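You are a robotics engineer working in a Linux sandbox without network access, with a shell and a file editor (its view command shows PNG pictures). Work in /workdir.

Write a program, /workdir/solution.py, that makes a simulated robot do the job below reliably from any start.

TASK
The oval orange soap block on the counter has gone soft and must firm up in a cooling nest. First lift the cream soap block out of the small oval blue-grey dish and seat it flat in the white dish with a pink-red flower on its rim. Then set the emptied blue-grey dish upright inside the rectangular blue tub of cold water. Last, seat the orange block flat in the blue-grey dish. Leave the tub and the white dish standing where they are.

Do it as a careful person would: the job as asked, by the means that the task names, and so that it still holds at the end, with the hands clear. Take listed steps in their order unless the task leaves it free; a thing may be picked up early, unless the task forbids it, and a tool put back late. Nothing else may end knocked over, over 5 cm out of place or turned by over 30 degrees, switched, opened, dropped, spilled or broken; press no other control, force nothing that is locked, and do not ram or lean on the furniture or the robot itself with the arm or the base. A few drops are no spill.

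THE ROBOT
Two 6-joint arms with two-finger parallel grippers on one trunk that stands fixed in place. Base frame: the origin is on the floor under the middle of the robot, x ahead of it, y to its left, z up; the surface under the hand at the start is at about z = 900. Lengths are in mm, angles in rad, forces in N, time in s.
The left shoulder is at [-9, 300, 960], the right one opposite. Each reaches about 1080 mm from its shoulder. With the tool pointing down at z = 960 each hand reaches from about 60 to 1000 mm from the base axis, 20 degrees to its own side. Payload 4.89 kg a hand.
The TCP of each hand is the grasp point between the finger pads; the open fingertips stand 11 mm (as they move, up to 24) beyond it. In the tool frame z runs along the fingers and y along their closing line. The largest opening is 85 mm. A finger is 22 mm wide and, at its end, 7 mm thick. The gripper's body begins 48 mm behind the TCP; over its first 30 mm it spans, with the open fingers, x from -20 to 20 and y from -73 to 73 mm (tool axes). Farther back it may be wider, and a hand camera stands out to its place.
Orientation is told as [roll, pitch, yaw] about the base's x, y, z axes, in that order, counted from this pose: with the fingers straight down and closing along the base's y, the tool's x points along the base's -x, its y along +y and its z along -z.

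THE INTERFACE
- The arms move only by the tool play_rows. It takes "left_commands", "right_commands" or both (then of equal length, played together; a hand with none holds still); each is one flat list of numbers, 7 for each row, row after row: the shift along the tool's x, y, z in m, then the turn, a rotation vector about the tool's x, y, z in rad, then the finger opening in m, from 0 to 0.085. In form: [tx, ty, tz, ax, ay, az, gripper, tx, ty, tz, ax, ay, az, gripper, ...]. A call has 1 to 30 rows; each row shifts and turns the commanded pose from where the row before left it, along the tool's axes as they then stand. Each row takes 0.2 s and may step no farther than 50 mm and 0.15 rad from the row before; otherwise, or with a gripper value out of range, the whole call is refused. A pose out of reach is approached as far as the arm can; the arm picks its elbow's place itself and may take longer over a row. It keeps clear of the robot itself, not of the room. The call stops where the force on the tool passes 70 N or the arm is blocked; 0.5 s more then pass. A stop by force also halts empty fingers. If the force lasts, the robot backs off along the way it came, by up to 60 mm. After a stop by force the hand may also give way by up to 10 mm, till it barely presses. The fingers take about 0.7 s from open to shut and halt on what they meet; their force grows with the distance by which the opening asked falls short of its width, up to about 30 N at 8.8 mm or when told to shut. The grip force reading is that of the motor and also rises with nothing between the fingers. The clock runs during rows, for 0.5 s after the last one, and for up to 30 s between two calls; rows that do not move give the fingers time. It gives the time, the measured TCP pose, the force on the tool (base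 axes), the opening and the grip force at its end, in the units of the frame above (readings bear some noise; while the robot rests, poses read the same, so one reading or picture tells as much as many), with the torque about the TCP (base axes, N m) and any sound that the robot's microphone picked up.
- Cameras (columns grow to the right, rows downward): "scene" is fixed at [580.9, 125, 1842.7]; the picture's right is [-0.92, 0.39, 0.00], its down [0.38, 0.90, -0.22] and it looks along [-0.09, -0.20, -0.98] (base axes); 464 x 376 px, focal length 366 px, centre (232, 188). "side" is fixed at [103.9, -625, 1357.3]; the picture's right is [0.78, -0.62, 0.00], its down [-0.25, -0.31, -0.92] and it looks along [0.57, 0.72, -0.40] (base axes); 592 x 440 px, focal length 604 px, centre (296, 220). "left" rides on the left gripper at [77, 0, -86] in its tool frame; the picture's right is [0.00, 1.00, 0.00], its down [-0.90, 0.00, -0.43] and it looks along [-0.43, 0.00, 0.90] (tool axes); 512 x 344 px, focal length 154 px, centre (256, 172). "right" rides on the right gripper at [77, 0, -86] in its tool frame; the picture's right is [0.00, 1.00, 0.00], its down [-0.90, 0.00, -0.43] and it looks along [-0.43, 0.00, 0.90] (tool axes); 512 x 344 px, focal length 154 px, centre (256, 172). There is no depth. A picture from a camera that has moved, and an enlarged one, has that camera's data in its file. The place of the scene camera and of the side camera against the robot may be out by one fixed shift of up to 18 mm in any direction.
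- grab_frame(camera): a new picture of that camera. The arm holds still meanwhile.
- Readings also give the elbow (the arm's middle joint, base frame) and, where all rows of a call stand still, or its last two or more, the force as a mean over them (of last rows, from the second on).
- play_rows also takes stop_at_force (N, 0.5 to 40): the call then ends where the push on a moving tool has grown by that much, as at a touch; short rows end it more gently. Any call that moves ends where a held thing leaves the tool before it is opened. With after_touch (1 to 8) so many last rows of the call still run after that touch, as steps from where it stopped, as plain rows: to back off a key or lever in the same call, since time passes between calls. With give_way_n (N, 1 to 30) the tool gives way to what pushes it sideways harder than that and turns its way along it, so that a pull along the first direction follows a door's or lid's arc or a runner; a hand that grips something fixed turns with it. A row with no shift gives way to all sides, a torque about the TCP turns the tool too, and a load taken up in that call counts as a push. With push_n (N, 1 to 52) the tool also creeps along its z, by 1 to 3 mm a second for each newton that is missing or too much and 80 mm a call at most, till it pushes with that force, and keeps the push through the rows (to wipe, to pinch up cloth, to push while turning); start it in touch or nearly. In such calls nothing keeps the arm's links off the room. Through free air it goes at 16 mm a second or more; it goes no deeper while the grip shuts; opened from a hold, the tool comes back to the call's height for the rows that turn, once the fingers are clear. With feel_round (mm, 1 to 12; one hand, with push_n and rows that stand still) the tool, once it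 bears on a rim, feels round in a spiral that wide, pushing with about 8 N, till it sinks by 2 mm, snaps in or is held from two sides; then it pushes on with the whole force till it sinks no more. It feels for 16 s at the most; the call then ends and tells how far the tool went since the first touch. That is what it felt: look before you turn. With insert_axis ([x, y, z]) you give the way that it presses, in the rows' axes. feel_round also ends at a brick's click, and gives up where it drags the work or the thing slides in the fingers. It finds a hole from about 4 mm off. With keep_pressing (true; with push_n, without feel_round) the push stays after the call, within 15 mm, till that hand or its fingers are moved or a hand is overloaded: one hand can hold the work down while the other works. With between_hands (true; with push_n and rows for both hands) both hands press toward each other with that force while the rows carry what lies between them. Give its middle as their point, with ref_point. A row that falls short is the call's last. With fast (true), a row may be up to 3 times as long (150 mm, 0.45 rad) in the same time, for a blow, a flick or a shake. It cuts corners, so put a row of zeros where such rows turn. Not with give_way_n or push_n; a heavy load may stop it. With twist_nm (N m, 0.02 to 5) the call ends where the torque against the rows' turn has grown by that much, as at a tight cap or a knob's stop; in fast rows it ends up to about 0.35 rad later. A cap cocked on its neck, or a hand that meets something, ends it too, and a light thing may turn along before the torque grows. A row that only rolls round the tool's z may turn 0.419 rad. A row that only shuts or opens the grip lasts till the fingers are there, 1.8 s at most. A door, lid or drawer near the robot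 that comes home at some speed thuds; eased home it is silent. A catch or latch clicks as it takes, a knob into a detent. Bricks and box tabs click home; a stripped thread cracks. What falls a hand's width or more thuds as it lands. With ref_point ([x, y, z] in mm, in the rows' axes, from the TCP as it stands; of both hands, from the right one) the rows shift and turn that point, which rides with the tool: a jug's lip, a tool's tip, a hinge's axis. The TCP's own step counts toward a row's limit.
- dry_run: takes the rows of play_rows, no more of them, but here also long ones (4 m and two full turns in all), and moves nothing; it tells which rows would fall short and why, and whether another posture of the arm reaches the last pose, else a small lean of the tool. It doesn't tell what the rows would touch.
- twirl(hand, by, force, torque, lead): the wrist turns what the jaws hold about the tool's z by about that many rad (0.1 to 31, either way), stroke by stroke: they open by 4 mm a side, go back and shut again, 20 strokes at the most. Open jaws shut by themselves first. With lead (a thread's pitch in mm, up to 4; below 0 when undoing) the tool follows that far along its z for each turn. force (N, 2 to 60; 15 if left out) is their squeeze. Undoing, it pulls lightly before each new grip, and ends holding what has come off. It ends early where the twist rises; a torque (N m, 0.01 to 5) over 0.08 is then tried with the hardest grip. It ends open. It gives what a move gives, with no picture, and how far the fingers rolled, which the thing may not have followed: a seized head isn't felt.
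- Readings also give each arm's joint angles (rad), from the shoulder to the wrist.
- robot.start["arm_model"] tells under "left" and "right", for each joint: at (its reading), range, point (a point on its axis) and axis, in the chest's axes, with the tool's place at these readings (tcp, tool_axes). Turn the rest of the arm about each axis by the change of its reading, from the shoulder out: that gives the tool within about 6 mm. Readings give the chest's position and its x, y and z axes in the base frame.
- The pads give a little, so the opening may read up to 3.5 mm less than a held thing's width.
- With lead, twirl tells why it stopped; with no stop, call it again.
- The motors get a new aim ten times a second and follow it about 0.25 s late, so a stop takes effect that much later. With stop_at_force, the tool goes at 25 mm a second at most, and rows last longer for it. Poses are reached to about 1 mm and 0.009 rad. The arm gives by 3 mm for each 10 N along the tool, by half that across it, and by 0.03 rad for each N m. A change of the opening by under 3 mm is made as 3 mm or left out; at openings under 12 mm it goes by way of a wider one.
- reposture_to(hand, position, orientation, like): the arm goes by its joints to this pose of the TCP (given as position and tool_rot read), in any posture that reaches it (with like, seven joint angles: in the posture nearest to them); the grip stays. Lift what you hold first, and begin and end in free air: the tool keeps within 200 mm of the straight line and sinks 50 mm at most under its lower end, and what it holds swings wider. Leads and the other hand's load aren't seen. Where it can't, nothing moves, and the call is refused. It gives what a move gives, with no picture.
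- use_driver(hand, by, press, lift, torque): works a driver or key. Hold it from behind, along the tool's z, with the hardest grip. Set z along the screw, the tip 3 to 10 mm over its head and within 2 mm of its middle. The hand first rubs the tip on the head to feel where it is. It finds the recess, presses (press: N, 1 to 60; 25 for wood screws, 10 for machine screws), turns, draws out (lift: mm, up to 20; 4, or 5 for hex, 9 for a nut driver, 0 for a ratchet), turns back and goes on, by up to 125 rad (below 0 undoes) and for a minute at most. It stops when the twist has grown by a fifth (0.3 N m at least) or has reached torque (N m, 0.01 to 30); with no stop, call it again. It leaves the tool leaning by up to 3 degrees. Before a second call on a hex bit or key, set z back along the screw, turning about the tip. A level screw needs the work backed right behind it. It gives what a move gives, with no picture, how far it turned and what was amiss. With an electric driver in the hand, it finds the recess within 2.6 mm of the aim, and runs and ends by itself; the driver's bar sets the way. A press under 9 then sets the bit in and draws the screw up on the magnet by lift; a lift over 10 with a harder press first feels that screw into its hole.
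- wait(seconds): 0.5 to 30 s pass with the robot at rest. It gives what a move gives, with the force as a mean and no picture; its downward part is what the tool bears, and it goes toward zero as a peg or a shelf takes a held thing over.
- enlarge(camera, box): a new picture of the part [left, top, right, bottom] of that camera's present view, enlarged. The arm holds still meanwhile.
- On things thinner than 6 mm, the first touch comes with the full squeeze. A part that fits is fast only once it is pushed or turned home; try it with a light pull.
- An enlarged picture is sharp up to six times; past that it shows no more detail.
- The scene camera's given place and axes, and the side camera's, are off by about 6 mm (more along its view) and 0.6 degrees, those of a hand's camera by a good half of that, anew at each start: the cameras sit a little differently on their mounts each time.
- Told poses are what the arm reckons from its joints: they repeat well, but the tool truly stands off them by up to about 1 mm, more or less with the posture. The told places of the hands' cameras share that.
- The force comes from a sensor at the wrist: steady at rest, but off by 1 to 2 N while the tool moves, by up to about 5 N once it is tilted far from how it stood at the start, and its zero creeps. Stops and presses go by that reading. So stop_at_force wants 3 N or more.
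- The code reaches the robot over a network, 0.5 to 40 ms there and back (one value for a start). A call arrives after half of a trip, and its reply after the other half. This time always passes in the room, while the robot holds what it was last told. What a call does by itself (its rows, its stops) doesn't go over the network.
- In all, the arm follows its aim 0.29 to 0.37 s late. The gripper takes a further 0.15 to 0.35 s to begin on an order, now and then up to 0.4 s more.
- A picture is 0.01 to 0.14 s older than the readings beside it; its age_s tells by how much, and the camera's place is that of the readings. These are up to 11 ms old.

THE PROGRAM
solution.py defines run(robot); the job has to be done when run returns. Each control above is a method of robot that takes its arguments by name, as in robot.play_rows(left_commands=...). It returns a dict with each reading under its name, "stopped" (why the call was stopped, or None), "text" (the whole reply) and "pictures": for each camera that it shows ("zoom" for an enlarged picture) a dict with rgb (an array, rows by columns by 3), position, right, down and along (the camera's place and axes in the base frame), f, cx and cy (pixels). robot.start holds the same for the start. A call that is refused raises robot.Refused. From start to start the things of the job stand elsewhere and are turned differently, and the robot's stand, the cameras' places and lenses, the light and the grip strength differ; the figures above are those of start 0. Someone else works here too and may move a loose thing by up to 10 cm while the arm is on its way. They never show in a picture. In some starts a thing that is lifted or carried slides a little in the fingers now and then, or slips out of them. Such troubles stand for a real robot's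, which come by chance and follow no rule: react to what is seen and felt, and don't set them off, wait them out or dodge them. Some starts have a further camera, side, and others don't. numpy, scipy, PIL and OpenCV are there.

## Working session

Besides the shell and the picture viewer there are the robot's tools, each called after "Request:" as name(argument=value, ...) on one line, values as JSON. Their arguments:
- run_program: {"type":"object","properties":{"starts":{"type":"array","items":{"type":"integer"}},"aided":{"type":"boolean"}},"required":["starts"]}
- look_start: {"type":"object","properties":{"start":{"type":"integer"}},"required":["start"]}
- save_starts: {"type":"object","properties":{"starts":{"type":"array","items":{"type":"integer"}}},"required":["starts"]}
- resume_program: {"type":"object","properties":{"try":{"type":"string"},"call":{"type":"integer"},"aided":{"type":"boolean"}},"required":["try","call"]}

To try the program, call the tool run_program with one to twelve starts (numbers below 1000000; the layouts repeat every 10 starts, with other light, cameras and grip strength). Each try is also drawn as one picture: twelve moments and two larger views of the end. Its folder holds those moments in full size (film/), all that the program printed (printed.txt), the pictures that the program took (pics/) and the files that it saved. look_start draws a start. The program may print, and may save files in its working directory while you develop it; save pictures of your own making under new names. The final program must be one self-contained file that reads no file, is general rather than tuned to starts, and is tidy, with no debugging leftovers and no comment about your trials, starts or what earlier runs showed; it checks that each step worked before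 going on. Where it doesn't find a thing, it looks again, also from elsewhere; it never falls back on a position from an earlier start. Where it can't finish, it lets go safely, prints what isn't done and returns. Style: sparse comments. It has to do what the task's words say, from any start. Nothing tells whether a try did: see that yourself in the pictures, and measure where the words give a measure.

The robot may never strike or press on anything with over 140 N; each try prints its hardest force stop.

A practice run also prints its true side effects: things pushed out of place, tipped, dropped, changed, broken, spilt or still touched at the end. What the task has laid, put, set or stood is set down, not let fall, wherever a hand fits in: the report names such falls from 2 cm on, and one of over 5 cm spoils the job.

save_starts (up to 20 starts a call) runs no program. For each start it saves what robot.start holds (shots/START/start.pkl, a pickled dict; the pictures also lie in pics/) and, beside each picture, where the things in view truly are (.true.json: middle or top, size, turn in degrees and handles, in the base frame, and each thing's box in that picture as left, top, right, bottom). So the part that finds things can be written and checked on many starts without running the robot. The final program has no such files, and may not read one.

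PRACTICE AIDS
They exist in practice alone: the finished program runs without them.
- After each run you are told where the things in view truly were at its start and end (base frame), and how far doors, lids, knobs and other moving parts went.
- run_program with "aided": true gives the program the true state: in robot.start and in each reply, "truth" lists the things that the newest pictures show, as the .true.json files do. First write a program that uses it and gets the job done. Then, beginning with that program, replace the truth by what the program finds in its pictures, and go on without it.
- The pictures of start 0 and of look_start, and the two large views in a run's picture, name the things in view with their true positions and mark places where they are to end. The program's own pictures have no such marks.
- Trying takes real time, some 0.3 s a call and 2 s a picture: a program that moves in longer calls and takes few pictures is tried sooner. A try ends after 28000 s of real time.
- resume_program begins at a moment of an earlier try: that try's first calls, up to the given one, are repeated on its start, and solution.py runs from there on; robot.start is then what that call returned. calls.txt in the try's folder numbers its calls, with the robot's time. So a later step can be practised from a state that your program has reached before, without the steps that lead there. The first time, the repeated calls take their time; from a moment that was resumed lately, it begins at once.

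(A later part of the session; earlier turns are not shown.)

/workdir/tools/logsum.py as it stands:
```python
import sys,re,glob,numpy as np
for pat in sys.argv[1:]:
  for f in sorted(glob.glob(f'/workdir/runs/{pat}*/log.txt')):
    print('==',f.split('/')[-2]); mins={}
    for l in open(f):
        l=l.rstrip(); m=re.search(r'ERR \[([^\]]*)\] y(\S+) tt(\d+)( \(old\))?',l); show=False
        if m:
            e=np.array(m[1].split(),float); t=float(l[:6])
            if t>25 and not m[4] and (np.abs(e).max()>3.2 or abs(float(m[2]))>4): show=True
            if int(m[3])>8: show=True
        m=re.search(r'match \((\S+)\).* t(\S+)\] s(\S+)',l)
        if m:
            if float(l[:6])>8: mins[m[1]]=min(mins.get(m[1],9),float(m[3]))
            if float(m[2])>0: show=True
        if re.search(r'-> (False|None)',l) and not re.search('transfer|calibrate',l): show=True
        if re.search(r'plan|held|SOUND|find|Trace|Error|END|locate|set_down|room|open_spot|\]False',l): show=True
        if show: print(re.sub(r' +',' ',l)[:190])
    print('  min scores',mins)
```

```bash
cd /workdir && r=$(ls runs | tail -1 | cut -c1-3) && python tools/logsum.py $r | sed 's/ put \[.*//' | cut -c1-130
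```

```text
== 016_start41
 24.4 #16 plan (cream flowered) -> (G0 0.0) pick [0, 2, 515, 3]
 45.7 SOUND staged drop cream soap 49
 45.7 #19 check_load () -> False gap 33.6 [475.3 218.2 997.7 y60.1 t0.2]ERR [-54.7 97.2 0.7] y62.1 tt0
 45.7 #19 place (flowered G0) -> False gap 33.6 [ 475.6 218.5 1013.2][-0. 0. 1.1]
 56.1 #25 plan (cream flowered) -> (G2 3.1) pick [3, 567, 2, 69]
 64.1 #26 still_there (cream) -> False known ERR [-66.5 -14.3 0. ] y0.7 tt0
 64.1 #26 pick (cream G2) -> None gap 48.4 [511.7 197.6 971.8][ 0. 0. -1.5]
 73.8 #32 plan (cream flowered) -> (G2 3.1) pick [3, 499, 2, 0]
 129.6 #49 plan (blue-grey blue) -> (G0 0.0) pick [4, 4, 7, 7]
 166.7 #63 plan (orange blue-grey) -> (G2 3.1) pick [134, 283, 21, 16]
 189.4 SOUND staged drop orange soap 50
 189.4 #66 check_load () -> False gap 32.3 [549.0 -179.9 1000.2 y-173.4 t0.1]ERR [-41. 82.1 1.2] y58.6 tt0
 189.4 #66 place (blue-grey G2) -> False gap 32.3 [ 549.1 -179.7 1014.2][0. 0. 0.1]
 196.0 #70 match (orange) -> [514.0 -119.6 935.0 y-0.2 t0.0] s0.55 e0.61 c0.90 v1.00 ERR [ 3. 1.4 -4. ] y2.8 tt95
 197.5 #71 match (orange) -> [513.8 -120.6 935.0 y-5.4 t0.0] s0.46 e0.54 c0.85 v1.00 ERR [ 2.8 0.4 -4. ] y-2.4 tt95
 197.5 #72 plan (orange blue-grey) -> (G0 0.0) pick [26, 15, 513, 16]
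 203.2 #73 still_there (orange) -> True known ERR [ 2.8 0.4 -4. ] y-2.4 tt95
 205.9 #74 still_there (orange) -> False known ERR [ 9.5 -1.3 -4.4] y0.1 tt95
 207.7 #74 pick (orange G0) -> None gap 47.2 [ 513.4 -120.5 998.5][-0. 0. -0.1]
 210.6 #78 match (orange) -> [513.9 -118.7 935.0 y-4.5 t0.0] s0.46 e0.54 c0.86 v1.00 ERR [ 2.9 2.3 -4. ] y-1.5 tt95
 210.6 #79 plan (orange blue-grey) -> (G0 0.0) pick [28, 17, 526, 17]
 216.7 #80 still_there (orange) -> True known ERR [ 2.9 2.3 -4. ] y-1.5 tt95
 219.6 #81 still_there (orange) -> True known ERR [ 2.9 0.3 -4. ] y-0.5 tt95
 221.4 #81 pick (orange G0) -> False gap 47.2 [ 514.1 -118.8 998.1][-0. 0. -0.1]
 224.2 #85 match (orange) -> [513.7 -117.2 935.0 y-5.3 t0.0] s0.46 e0.53 c0.86 v1.00 ERR [ 2.7 1.8 -4. ] y-1.3 tt95
 224.2 #86 plan (orange blue-grey) -> (G1 3.1) pick [27, 14, 521, 15]
 232.1 #87 still_there (orange) -> True known ERR [ 2.7 1.8 -4. ] y-1.3 tt95
 234.8 #88 still_there (orange) -> True known ERR [ 2.7 1.8 -4. ] y-1.3 tt95
 236.6 #88 pick (orange G1) -> False gap 72.4 [ 514.1 -116.6 992.7][0. 0. 1.5]
 241.0 #92 match (orange) -> [513.3 -117.1 935.0 y-6.0 t0.0] s0.47 e0.55 c0.86 v1.00 ERR [ 2.3 1.9 -4. ] y-2.0 tt95
 241.0 #93 plan (orange blue-grey) -> (G3 0.0) pick [24, 18, 510, 18]
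 241.0 #93 open_spot (orange Gskew) -> [451.3 -27.1 915.0 y-6.0 t0.0]
 250.0 #94 still_there (orange) -> True known ERR [ 2.3 1.9 -4. ] y-2.0 tt95
 252.8 #95 still_there (orange) -> True known ERR [ 2.3 1.9 -4. ] y-2.0 tt95
 264.5 #95 set_down () -> None gap 56.8 [452.6 -22.9 930.7][-0. 0.4 1.2]
 267.9 #95 make_room (orange) -> None gap 72.4 [458.3 -8.6 973.5][-0. 0.4 1.2]
 274.7 #99 match (orange) -> [458.0 -36.4 892.0 y7.5 t24.2] s0.62 e0.65 c0.95 v1.00 ERR [ 10. -2.4 -27. ] y0.5 tt95
 277.6 #100 locate (orange) -> [449.2 -33.2 916.4 y5.4 t60.6] ERR [ 1.2 0.8 -2.6] y-1.6 tt95
 277.6 #101 plan (orange blue-grey) -> (G0 0.0) pick [12, 12, 492, 13]
 287.8 #102 still_there (orange) -> True known ERR [ 1.2 0.8 -2.6] y-1.6 tt95
 289.6 #103 still_there (orange) -> True known ERR [ 1.2 0.8 -2.6] y-1.6 tt95
 291.4 #103 pick (orange G0) -> False gap 47.2 [436.3 42.1 959.7][-1.1 -0.1 0.1]
 297.9 #107 match (orange) -> [462.1 -35.8 885.2 y10.0 t19.2] s0.56 e0.59 c0.96 v1.00 ERR [ 14.1 -1.8 -33.8] y3.0 tt95
 300.8 #108 locate (orange) -> [449.3 -33.0 916.6 y5.1 t60.4] ERR [ 1.3 1. -2.4] y-1.9 tt95
 300.8 #109 plan (orange blue-grey) -> (G1 3.1) pick [12, 12, 496, 13]
 309.9 #110 still_there (orange) -> True known ERR [ 1.3 1. -2.4] y-1.9 tt95
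 312.9 #111 still_there (orange) -> True known ERR [ 1.3 1. -2.4] y-1.9 tt95
 317.5 #112 check_load () -> True gap 64.0 [449.7 -36.1 1004.3 y8.5 t82.0]ERR [-0.3 -1.1 -1.7] y1.5 tt95
 326.4 #113 check_load () -> True gap 64.0 [524.5 -137.5 999.6 y-178.5 t0.2]ERR [ 0.5 -0.5 -1.4] y-7.5 tt176
 329.1 #115 check_load () -> True gap 64.0 [524.4 -137.7 963.1 y-178.5 t0.3]ERR [ 0.4 -0.7 -1.9] y-7.5 tt176
 341.3 #118 match (orange) -> [524.3 -137.9 935.0 y6.7 t0.0] s0.73 e0.77 c0.95 v1.00 ERR [ 0.3 -0.9 0. ] y-0.3 tt180
 342.7 #120 match (orange) -> [524.4 -137.9 935.0 y6.7 t0.0] s0.73 e0.77 c0.94 v1.00 ERR [ 0.4 -0.9 0. ] y-0.3 tt180
 352.5 END cpu 30
  min scores {'flowered': 0.43, 'blue-grey': 0.26, 'cream': 0.46, 'blue': 0.69, 'orange': 0.46}
== 016_start44
 25.9 #16 plan (cream flowered) -> (G0 3.1) pick [0, 2, 523, 3]
 48.0 SOUND staged drop cream soap 60
 48.0 #19 check_load () -> False gap 32.8 [617.1 238.2 997.3 y23.4 t0.2]ERR [ 87.1 217.2 0.3] y25.4 tt0
 48.0 #19 place (flowered G0) -> False gap 32.8 [ 617.6 238.4 1012.1][-0. 0. 0.4]
 57.9 #23 match (cream) -> [597.0 287.3 913.0 y76.7 t0.0] s0.01 e0.25 c0.03 v1.00 ERR [-42. 280.3 0. ] y40.7 tt0
 57.9 #25 match (cream) -> [779.6 234.2 913.0 y97.4 t0.0] s0.02 e0.23 c0.08 v1.00 ERR [140.6 227.2 0. ] y61.4 tt0
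 57.9 #26 find (cream) -> None gap 84.8 [ 617.9 238.3 1050.1][-0. 0. 0.]
 60.9 #28 plan (cream flowered) -> (G0 3.1) pick [2, 53, 233, 1]
 74.0 STOP stopped in row 8 (left hand): the held t left [639.9, 6.7, 1010.8] [0.0, -0.7, 0.4]
 74.0 #30 check_load () -> False gap 30.8 [639.7 7.5 997.6 y35.4 t0.2]ERR [ 0.7 0.5 84.6] y-0.6 tt0
 74.0 #30 place (flowered G0) -> False gap 30.8 [ 639.9 6.7 1010.8][-0. 0. 0.6]
 83.8 #34 match (cream) -> [617.6 77.2 914.4 y-40.9 t1.7] s0.30 e0.37 c0.81 v1.00 ERR [ 1.6 -0.8 1.4] y0.1 tt180
 85.4 #35 match (cream) -> [617.7 78.6 913.0 y140.1 t0.0] s0.33 e0.43 c0.78 v1.00 ERR [1.7 0.6 0. ] y1.1 tt180
 85.4 #36 plan (cream flowered) -> (G2 0.0) pick [181, 90, 0, 1]
 92.2 #37 still_there (cream) -> True known ERR [1.7 0.6 0. ] y1.1 tt180
 95.1 #38 still_there (cream) -> True known ERR [1.7 0.6 0. ] y1.1 tt180
 98.8 #39 check_load () -> True gap 39.2 [617.3 78.6 997.7 y140.1 t0.0]ERR [ 0.3 -0.4 0.7] y0.1 tt180
 101.8 #40 check_load () -> True gap 39.2 [639.1 294.1 998.2 y-156.2 t0.3]ERR [1.1 0.1 0.2] y0.8 tt180
 105.0 #42 check_load () -> True gap 39.2 [639.9 293.1 951.6 y-156.1 t0.2]ERR [0.9 0.1 0.6] y0.9 tt180
 115.8 #45 match (cream) -> [639.4 294.6 919.0 y22.6 t0.0] s0.45 e0.48 c0.92 v1.00 ERR [ 0.4 1.6 -32. ] y-0.4 tt180 (old)
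 137.3 #53 plan (blue-grey blue) -> (G3 3.1) pick [11, 12, 6, 7]
 173.7 #67 plan (orange blue-grey) -> (G2 3.1) pick [447, 231, 48, 236]
 195.7 SOUND staged drop orange soap 47
 195.7 #70 check_load () -> False gap 32.4 [477.7 -161.1 998.7 y-90.9 t0.1]ERR [ 47.7 185.9 83.7] y-80.9 tt0 (old)
 195.7 #70 place (blue-grey G2) -> False gap 32.4 [ 477.6 -161.5 1012.2][-0. -0. 1.6]
 204.6 #76 plan (orange blue-grey) -> (G0 0.0) pick [2, 319, 5, 31]
 215.7 #78 pick (orange G0) -> False gap 47.2 [ 489.2 -132.3 999. ][-0. 0. 1.1]
 219.5 #83 plan (orange blue-grey) -> (G2 3.1) pick [2, 318, 5, 31]
 232.7 #85 pick (orange G2) -> False gap 47.2 [ 489.2 -132.6 998.7][ 0. -0. -2.]
 237.9 #90 plan (orange blue-grey) -> (G0 0.0) pick [2, 319, 5, 31]
 249.7 #92 pick (orange G0) -> False gap 47.2 [ 489.3 -132.4 999.1][0. 0. 1.1]
 253.6 #97 plan (orange blue-grey) -> (G2 3.1) pick [2, 325, 5, 31]
 253.6 #97 open_spot (orange Gskew) -> [490.7 -283.3 915.0 y63.6 t0.0]
 277.1 #99 set_down () -> None gap 40.8 [ 487.9 -286.4 930.2][-0. -0.4 0.8]
 280.1 #99 make_room (orange) -> None gap 51.6 [ 476.9 -297.6 972.3][-0. -0.4 0.8]
 286.6 #104 plan (orange blue-grey) -> (G0 0.0) pick [1, 238, 30, 0]
 323.6 #119 match (cream) -> [639.6 294.8 919.0 y22.6 t0.0] s0.49 e0.52 c0.92 v1.00 ERR [ 0.6 1.8 -32. ] y-0.4 tt180 (old)
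 327.3 END cpu 28
  min scores {'flowered': 0.32, 'blue-grey': 0.37, 'cream': 0.01, 'blue': 0.63, 'orange': 0.66}
== 016_start45
 24.1 #16 plan (cream flowered) -> (G0 0.0) pick [0, 2, 516, 3]
 44.6 SOUND staged drop cream soap 60
 44.6 #19 check_load () -> False gap 33.3 [540.4 153.0 997.7 y29.2 t0.3]ERR [ 61.4 133. 0.7] y31.2 tt0
 44.6 #19 place (flowered G0) -> False gap 33.3 [ 541.5 152.9 1012.5][0. 0. 0.5]
 53.0 #23 match (cream) -> [526.0 204.6 919.0 y69.4 t0.0] s0.04 e0.26 c0.16 v1.00 ERR [-53. 145.6 1. ] y-38.6 tt61
 53.0 #25 match (cream) -> [598.1 46.0 878.7 y97.6 t33.3] s0.24 e0.43 c0.56 v1.00 ERR [ 19.1 -13. -39.3] y-10.4 tt61
 53.0 #25 find (cream) -> None gap 85.3 [ 540.8 152.6 1050. ][-0. 0. -0.]
 55.2 #26 match (cream) -> [585.2 62.2 890.6 y105.9 t57.4] s0.37 e0.43 c0.85 v1.00 ERR [ 6.2 3.2 -27.4] y-2.1 tt61
 58.0 #27 locate (cream) -> [579.0 58.3 920.3 y108.5 t61.6] ERR [-0. -0.7 2.3] y0.5 tt61
 58.0 #28 plan (cream flowered) -> (G2 3.1) pick [21, 344, 21, 30]
 62.5 #29 still_there (cream) -> True known ERR [-0. -0.7 2.3] y0.5 tt61
 62.5 #29 pick (cream G2) -> False gap 48.3 [ 611.5 63. 1071.6][-0.8 0. -1.3]
 70.4 #33 match (cream) -> [584.2 59.5 913.0 y107.6 t0.0] s0.22 e0.30 c0.71 v1.00 ERR [ 5.2 0.5 -5. ] y-0.4 tt61
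 70.4 #34 plan (cream flowered) -> (G0 0.0) pick [6, 379, 2, 0]
 78.9 #35 still_there (cream) -> False known ERR [-0.2 0.9 -5.2] y7.0 tt61
 78.9 #35 pick (cream G0) -> None gap 48.3 [584.2 59. 970.8][-0. 0. 1.9]
 88.0 #39 match (cream) -> [584.2 59.6 913.0 y107.1 t0.0] s0.21 e0.29 c0.71 v1.00 ERR [ 5.2 0.6 -5. ] y-0.9 tt61
 88.0 #40 plan (cream flowered) -> (G0 0.0) pick [5, 384, 2, 0]
 96.4 #41 still_there (cream) -> True known ERR [ 5.2 0.6 -5. ] y-0.9 tt61
 99.2 #42 still_there (cream) -> True known ERR [ 5.2 0.6 -5. ] y-0.9 tt61
 103.3 #42 pick (cream G0) -> False gap 44.9 [585.1 58.5 970.8][ 0. -0. 1.9]
 112.4 #46 match (cream) -> [589.7 61.3 913.0 y106.1 t0.0] s0.21 e0.29 c0.71 v1.00 ERR [ 5.7 1.3 -5. ] y-0.9 tt61
 112.4 #47 plan (cream flowered) -> (G3 0.0) pick [7, 392, 2, 0]
 118.7 #48 still_there (cream) -> True known ERR [ 5.7 1.3 -5. ] y-0.9 tt61
 121.3 #49 still_there (cream) -> True known ERR [ 5.7 1.3 -5. ] y-0.9 tt61
 125.4 #50 check_load () -> True gap 69.4 [589.0 61.4 997.7 y106.1 t0.0]ERR [ 5. 1.4 -5.3] y-1.9 tt61
 128.5 #51 check_load () -> True gap 69.4 [564.6 209.6 998.6 y29.3 t0.5]ERR [ 2.6 -5.4 -5.4] y-1.7 tt62
 131.6 #53 check_load () -> True gap 69.4 [562.7 208.9 950.1 y29.3 t0.5]ERR [ 2.7 -5.1 -4.9] y-1.7 tt61
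 143.0 #56 match (cream) -> [560.9 214.8 928.0 y30.2 t62.1] s0.26 e0.59 c0.44 v1.00 ERR [-0.1 -0.2 4. ] y-0.8 tt61
 146.2 #57 locate (cream) -> [561.2 214.7 926.4 y30.9 t61.7] ERR [ 0.2 -0.3 2.4] y-0.1 tt61
 146.2 #57 verify (cream flowered) -> False gap 84.7 [ 537.4 215.4 1050.4][-0. -0. -1.2]
 153.6 #61 match (cream) -> [560.8 215.2 928.1 y30.1 t62.0] s0.25 e0.58 c0.43 v1.00 ERR [-0.2 0.2 4.1] y-0.9 tt61
 156.4 #62 locate (cream) -> [561.0 214.9 926.3 y31.3 t61.7] ERR [ 0. -0.1 2.3] y0.3 tt61
 156.4 #63 plan (cream flowered) -> (G3 0.0) pick [51, 35, 321, 17]
 164.7 #64 still_there (cream) -> True known ERR [ 0. -0.1 2.3] y0.3 tt61
 167.2 #65 still_there (cream) -> True known ERR [ 0. -0.1 2.3] y0.3 tt61
 171.3 #66 check_load () -> True gap 69.4 [560.2 215.4 1003.9 y31.2 t61.7]ERR [ 0.2 -0.6 1.9] y0.2 tt61
 208.0 #80 plan (blue-grey blue) -> (G1 3.1) pick [4, 3, 7, 7]
 244.2 #94 plan (orange blue-grey) -> (G3 0.0) pick [22, 426, 23, 0]
 265.1 SOUND staged drop orange soap 61
 265.1 #97 check_load () -> False gap 57.1 [455.4 -209.8 1000.4 y93.3 t0.3]ERR [-49.6 194.2 0.4] y18.3 tt0
 265.1 #97 place (blue-grey G3) -> False gap 57.1 [ 455.7 -209.7 1007.9][0. 0. 0.1]
 271.0 #101 match (orange) -> [443.0 -170.8 935.0 y34.7 t0.0] s0.74 e0.76 c0.97 v1.00 ERR [1. 0.2 0. ] y-1.3 tt180
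 272.3 #102 match (orange) -> [442.6 -170.7 935.0 y35.9 t0.0] s0.76 e0.77 c0.98 v1.00 ERR [0.6 0.3 0. ] y-0.1 tt180
 272.3 #103 plan (orange blue-grey) -> (G0 3.1) pick [9, 94, 227, 41]
 278.0 #104 still_there (orange) -> True known ERR [0.6 0.3 0. ] y-0.1 tt180
 280.8 #105 still_there (orange) -> True known ERR [0.6 0.3 0. ] y-0.1 tt180
 282.5 #105 pick (orange G0) -> False gap 47.3 [ 442.5 -170.4 998.8][0. 0. 0.6]
 286.7 #109 match (orange) -> [442.7 -171.0 935.0 y35.7 t0.0] s0.76 e0.77 c0.98 v1.00 ERR [ 0.7 -0. 0. ] y-0.3 tt180
 286.7 #110 plan (orange blue-grey) -> (G0 3.1) pick [10, 92, 229, 41]
 292.4 #111 still_there (orange) -> True known ERR [ 0.7 -0. 0. ] y-0.3 tt180
 295.1 #112 still_there (orange) -> True known ERR [ 0.7 -0. 0. ] y-0.3 tt180
 296.8 #112 pick (orange G0) -> False gap 47.3 [ 442.4 -171. 998.9][0. 0. 0.6]
 300.9 #116 match (orange) -> [442.5 -170.9 935.0 y35.6 t0.0] s0.76 e0.78 c0.98 v1.00 ERR [0.5 0.1 0. ] y-0.4 tt180
 300.9 #117 plan (orange blue-grey) -> (G3 0.0) pick [9, 91, 229, 41]
 300.9 #117 open_spot (orange Gskew) -> [466.8 -290.9 915.0 y35.6 t0.0]
 308.3 #118 still_there (orange) -> True known ERR [0.5 0.1 0. ] y-0.4 tt180
 311.0 #119 still_there (orange) -> True known ERR [0.5 0.1 0. ] y-0.4 tt180
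 322.6 #119 set_down () -> None gap 63.6 [ 463.3 -288.7 932.2][-0. -0.4 -0.7]
 325.4 #119 make_room (orange) -> None gap 72.4 [ 451.2 -278.4 974.1][-0. -0.4 -0.7]
 331.5 #123 match (orange) -> [468.3 -291.2 915.0 y35.9 t0.0] s0.74 e0.81 c0.91 v1.00 ERR [ 1.3 -0.2 0. ] y-0.1 tt180
 331.5 #124 plan (orange blue-grey) -> (G0 0.0) pick [0, 53, 214, 1]
 338.0 #125 still_there (orange) -> True known ERR [ 1.3 -0.2 0. ] y-0.1 tt180
 340.7 #126 still_there (orange) -> True known ERR [ 1.3 -0.2 0. ] y-0.1 tt180
 344.9 #127 check_load () -> True gap 38.8 [468.2 -291.4 993.3 y35.4 t1.2]ERR [0.2 0.6 0.3] y-0.6 tt179
 347.9 #128 check_load () -> True gap 38.4 [445.9 -156.4 1007.2 y82.4 t1.8]ERR [-0.1 -0.4 0.2] y0.4 tt176
 350.7 #130 check_load () -> True gap 38.4 [445.6 -154.9 963.3 y82.3 t0.3]ERR [ 0.6 -0.9 -0.7] y0.3 tt176
 361.5 #133 match (orange) -> [446.0 -155.0 935.0 y82.7 t0.0] s0.78 e0.80 c0.98 v1.00 ERR [1. 0. 0.] y-0.3 tt180
 361.5 #135 match (orange) -> [446.0 -154.9 935.0 y82.7 t0.0] s0.78 e0.79 c0.98 v1.00 ERR [1. 0.1 0. ] y-0.3 tt180
 371.3 END cpu 33
  min scores {'flowered': 0.41, 'blue-grey': 0.27, 'cream': 0.04, 'blue': 0.68, 'orange': 0.74}
== 016_start47
 25.0 #16 plan (cream flowered) -> (G0 3.1) pick [0, 2, 542, 3]
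 45.5 SOUND staged drop cream soap 45
 45.5 #19 check_load () -> False gap 33.1 [609.7 168.6 999.1 y-42.2 t0.2]ERR [29.7 98.6 3.1] y-40.2 tt0
 45.5 #19 place (flowered G0) -> False gap 33.1 [ 609.8 168.5 1013.6][ 0. 0. -0.7]
 55.2 #25 plan (cream flowered) -> (G3 0.0) pick [71, 30, 523, 29]
 70.8 #28 check_load () -> True gap 69.1 [590.8 135.7 998.2 y9.4 t0.1]ERR [-1.2 0.7 0.2] y0.4 tt180
 75.3 #29 check_load () -> True gap 69.1 [624.0 210.9 997.4 y138.5 t0.2]ERR [-1. -0.1 0.4] y0.5 tt180
 78.5 #31 check_load () -> True gap 69.1 [622.4 211.3 951.9 y139.4 t0.2]ERR [-0.6 0.3 0.9] y0.4 tt180
 89.5 #34 match (cream) -> [623.3 212.0 919.0 y138.8 t0.0] s0.51 e0.58 c0.89 v1.00 ERR [-0.7 1. 0. ] y0.8 tt180
 111.0 #42 plan (blue-grey blue) -> (G1 3.1) pick [4, 3, 15, 15]
 147.1 #56 plan (orange blue-grey) -> (G2 0.0) pick [161, 136, 1, 1]
 168.7 SOUND staged drop orange soap 40
 168.7 #59 check_load () -> False gap 32.4 [522.5 -117.6 1000.0 y100.8 t0.2]ERR [-69.5 101.4 1. ] y-34.2 tt0
 168.7 #59 place (blue-grey G2) -> False gap 32.4 [ 522.4 -118.2 1014.1][-0. -0. -1.4]
 176.3 #63 match (orange) -> [487.8 -65.7 935.0 y66.0 t0.0] s0.73 e0.75 c0.97 v1.00 ERR [-0.2 0.3 0. ] y-2.0 tt180
 177.7 #64 match (orange) -> [487.7 -65.7 935.0 y66.2 t0.0] s0.66 e0.73 c0.92 v1.00 ERR [-0.3 0.3 0. ] y-1.8 tt180
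 177.7 #65 plan (orange blue-grey) -> (G0 3.1) pick [22, 356, 24, 36]
 184.3 #66 still_there (orange) -> True known ERR [-0.3 0.3 0. ] y-1.8 tt180
 187.2 #67 still_there (orange) -> True known ERR [-0.3 0.3 0. ] y-1.8 tt180
 189.0 #67 pick (orange G0) -> False gap 47.2 [487.5 -66.3 999.5][0. 0. 1.2]
 192.8 #71 match (orange) -> [487.9 -65.8 935.0 y66.1 t0.0] s0.70 e0.75 c0.94 v1.00 ERR [-0.1 0.2 0. ] y-1.9 tt180
 192.8 #72 plan (orange blue-grey) -> (G2 0.0) pick [21, 355, 24, 36]
 201.4 #73 still_there (orange) -> True known ERR [-0.1 0.2 0. ] y-1.9 tt180
 204.1 #74 still_there (orange) -> True known ERR [-0.1 0.2 0. ] y-1.9 tt180
 205.9 #74 pick (orange G2) -> False gap 47.2 [487.3 -66.4 999.6][-0. 0. -2.]
 211.1 #78 match (orange) -> [488.0 -65.7 935.0 y66.0 t0.0] s0.71 e0.76 c0.94 v1.00 ERR [-0. 0.3 0. ] y-2.0 tt180
 211.1 #79 plan (orange blue-grey) -> (G3 0.0) pick [22, 355, 24, 36]
 211.1 #79 open_spot (orange Gskew) -> [488.0 84.3 915.0 y66.0 t0.0]
 218.2 #80 still_there (orange) -> True known ERR [-0. 0.3 0. ] y-2.0 tt180
 220.9 #81 still_there (orange) -> True known ERR [-0. 0.3 0. ] y-2.0 tt180
 237.2 #81 set_down () -> None gap 36.4 [482.9 84.4 927.2][-0. -0.3 0.1]
 240.2 #81 make_room (orange) -> None gap 69.5 [467.6 82.9 969.2][-0. -0.3 0.1]
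 245.9 #85 match (orange) -> [520.5 102.8 915.0 y89.8 t0.0] s0.69 e0.79 c0.88 v1.00 ERR [ 0.5 -0.2 0. ] y-0.2 tt180
 247.2 #86 match (orange) -> [520.5 102.5 915.0 y89.8 t0.0] s0.72 e0.81 c0.89 v1.00 ERR [ 0.5 -0.5 0. ] y-0.2 tt180
 247.2 #87 plan (orange blue-grey) -> (G0 3.1) pick [2, 529, 2, 0]
 255.5 #88 still_there (orange) -> True known ERR [ 0.5 -0.5 0. ] y-0.2 tt180
 258.4 #89 still_there (orange) -> True known ERR [ 0.5 -0.5 0. ] y-0.2 tt180
 262.9 #90 check_load () -> True gap 38.9 [519.8 103.0 1000.2 y89.8 t0.0]ERR [-0.2 -0. -0.8] y-0.2 tt180
 268.2 #91 check_load () -> True gap 38.9 [512.7 -98.6 1000.9 y-69.5 t0.4]ERR [ 0.7 -0.6 -0.1] y-0.5 tt179
 270.9 #93 check_load () -> True gap 38.9 [513.0 -98.7 963.1 y-69.9 t0.2]ERR [ 1. -0.7 -0.9] y0.1 tt180
 282.4 #96 match (orange) -> [510.3 -98.6 935.0 y112.0 t0.0] s0.68 e0.76 c0.90 v1.00 ERR [ 0.3 -0.6 0. ] y1.0 tt180
 283.9 #98 match (orange) -> [510.3 -98.6 935.0 y112.7 t0.0] s0.69 e0.77 c0.91 v1.00 ERR [ 0.3 -0.6 0. ] y1.7 tt180
 291.3 #102 match (cream) -> [623.5 212.0 919.0 y138.8 t0.0] s0.52 e0.59 c0.89 v1.00 ERR [-0.5 1. 0. ] y0.8 tt180
 295.2 END cpu 25
  min scores {'flowered': 0.34, 'blue-grey': 0.31, 'cream': 0.44, 'blue': 0.61, 'orange': 0.66}
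```

```bash
cd /workdir && python -c "
import cv2
im=cv2.imread('runs/016_start44/film.png'); cv2.imwrite('out/a.png',im[600:])"
```

```text
(no output)
```

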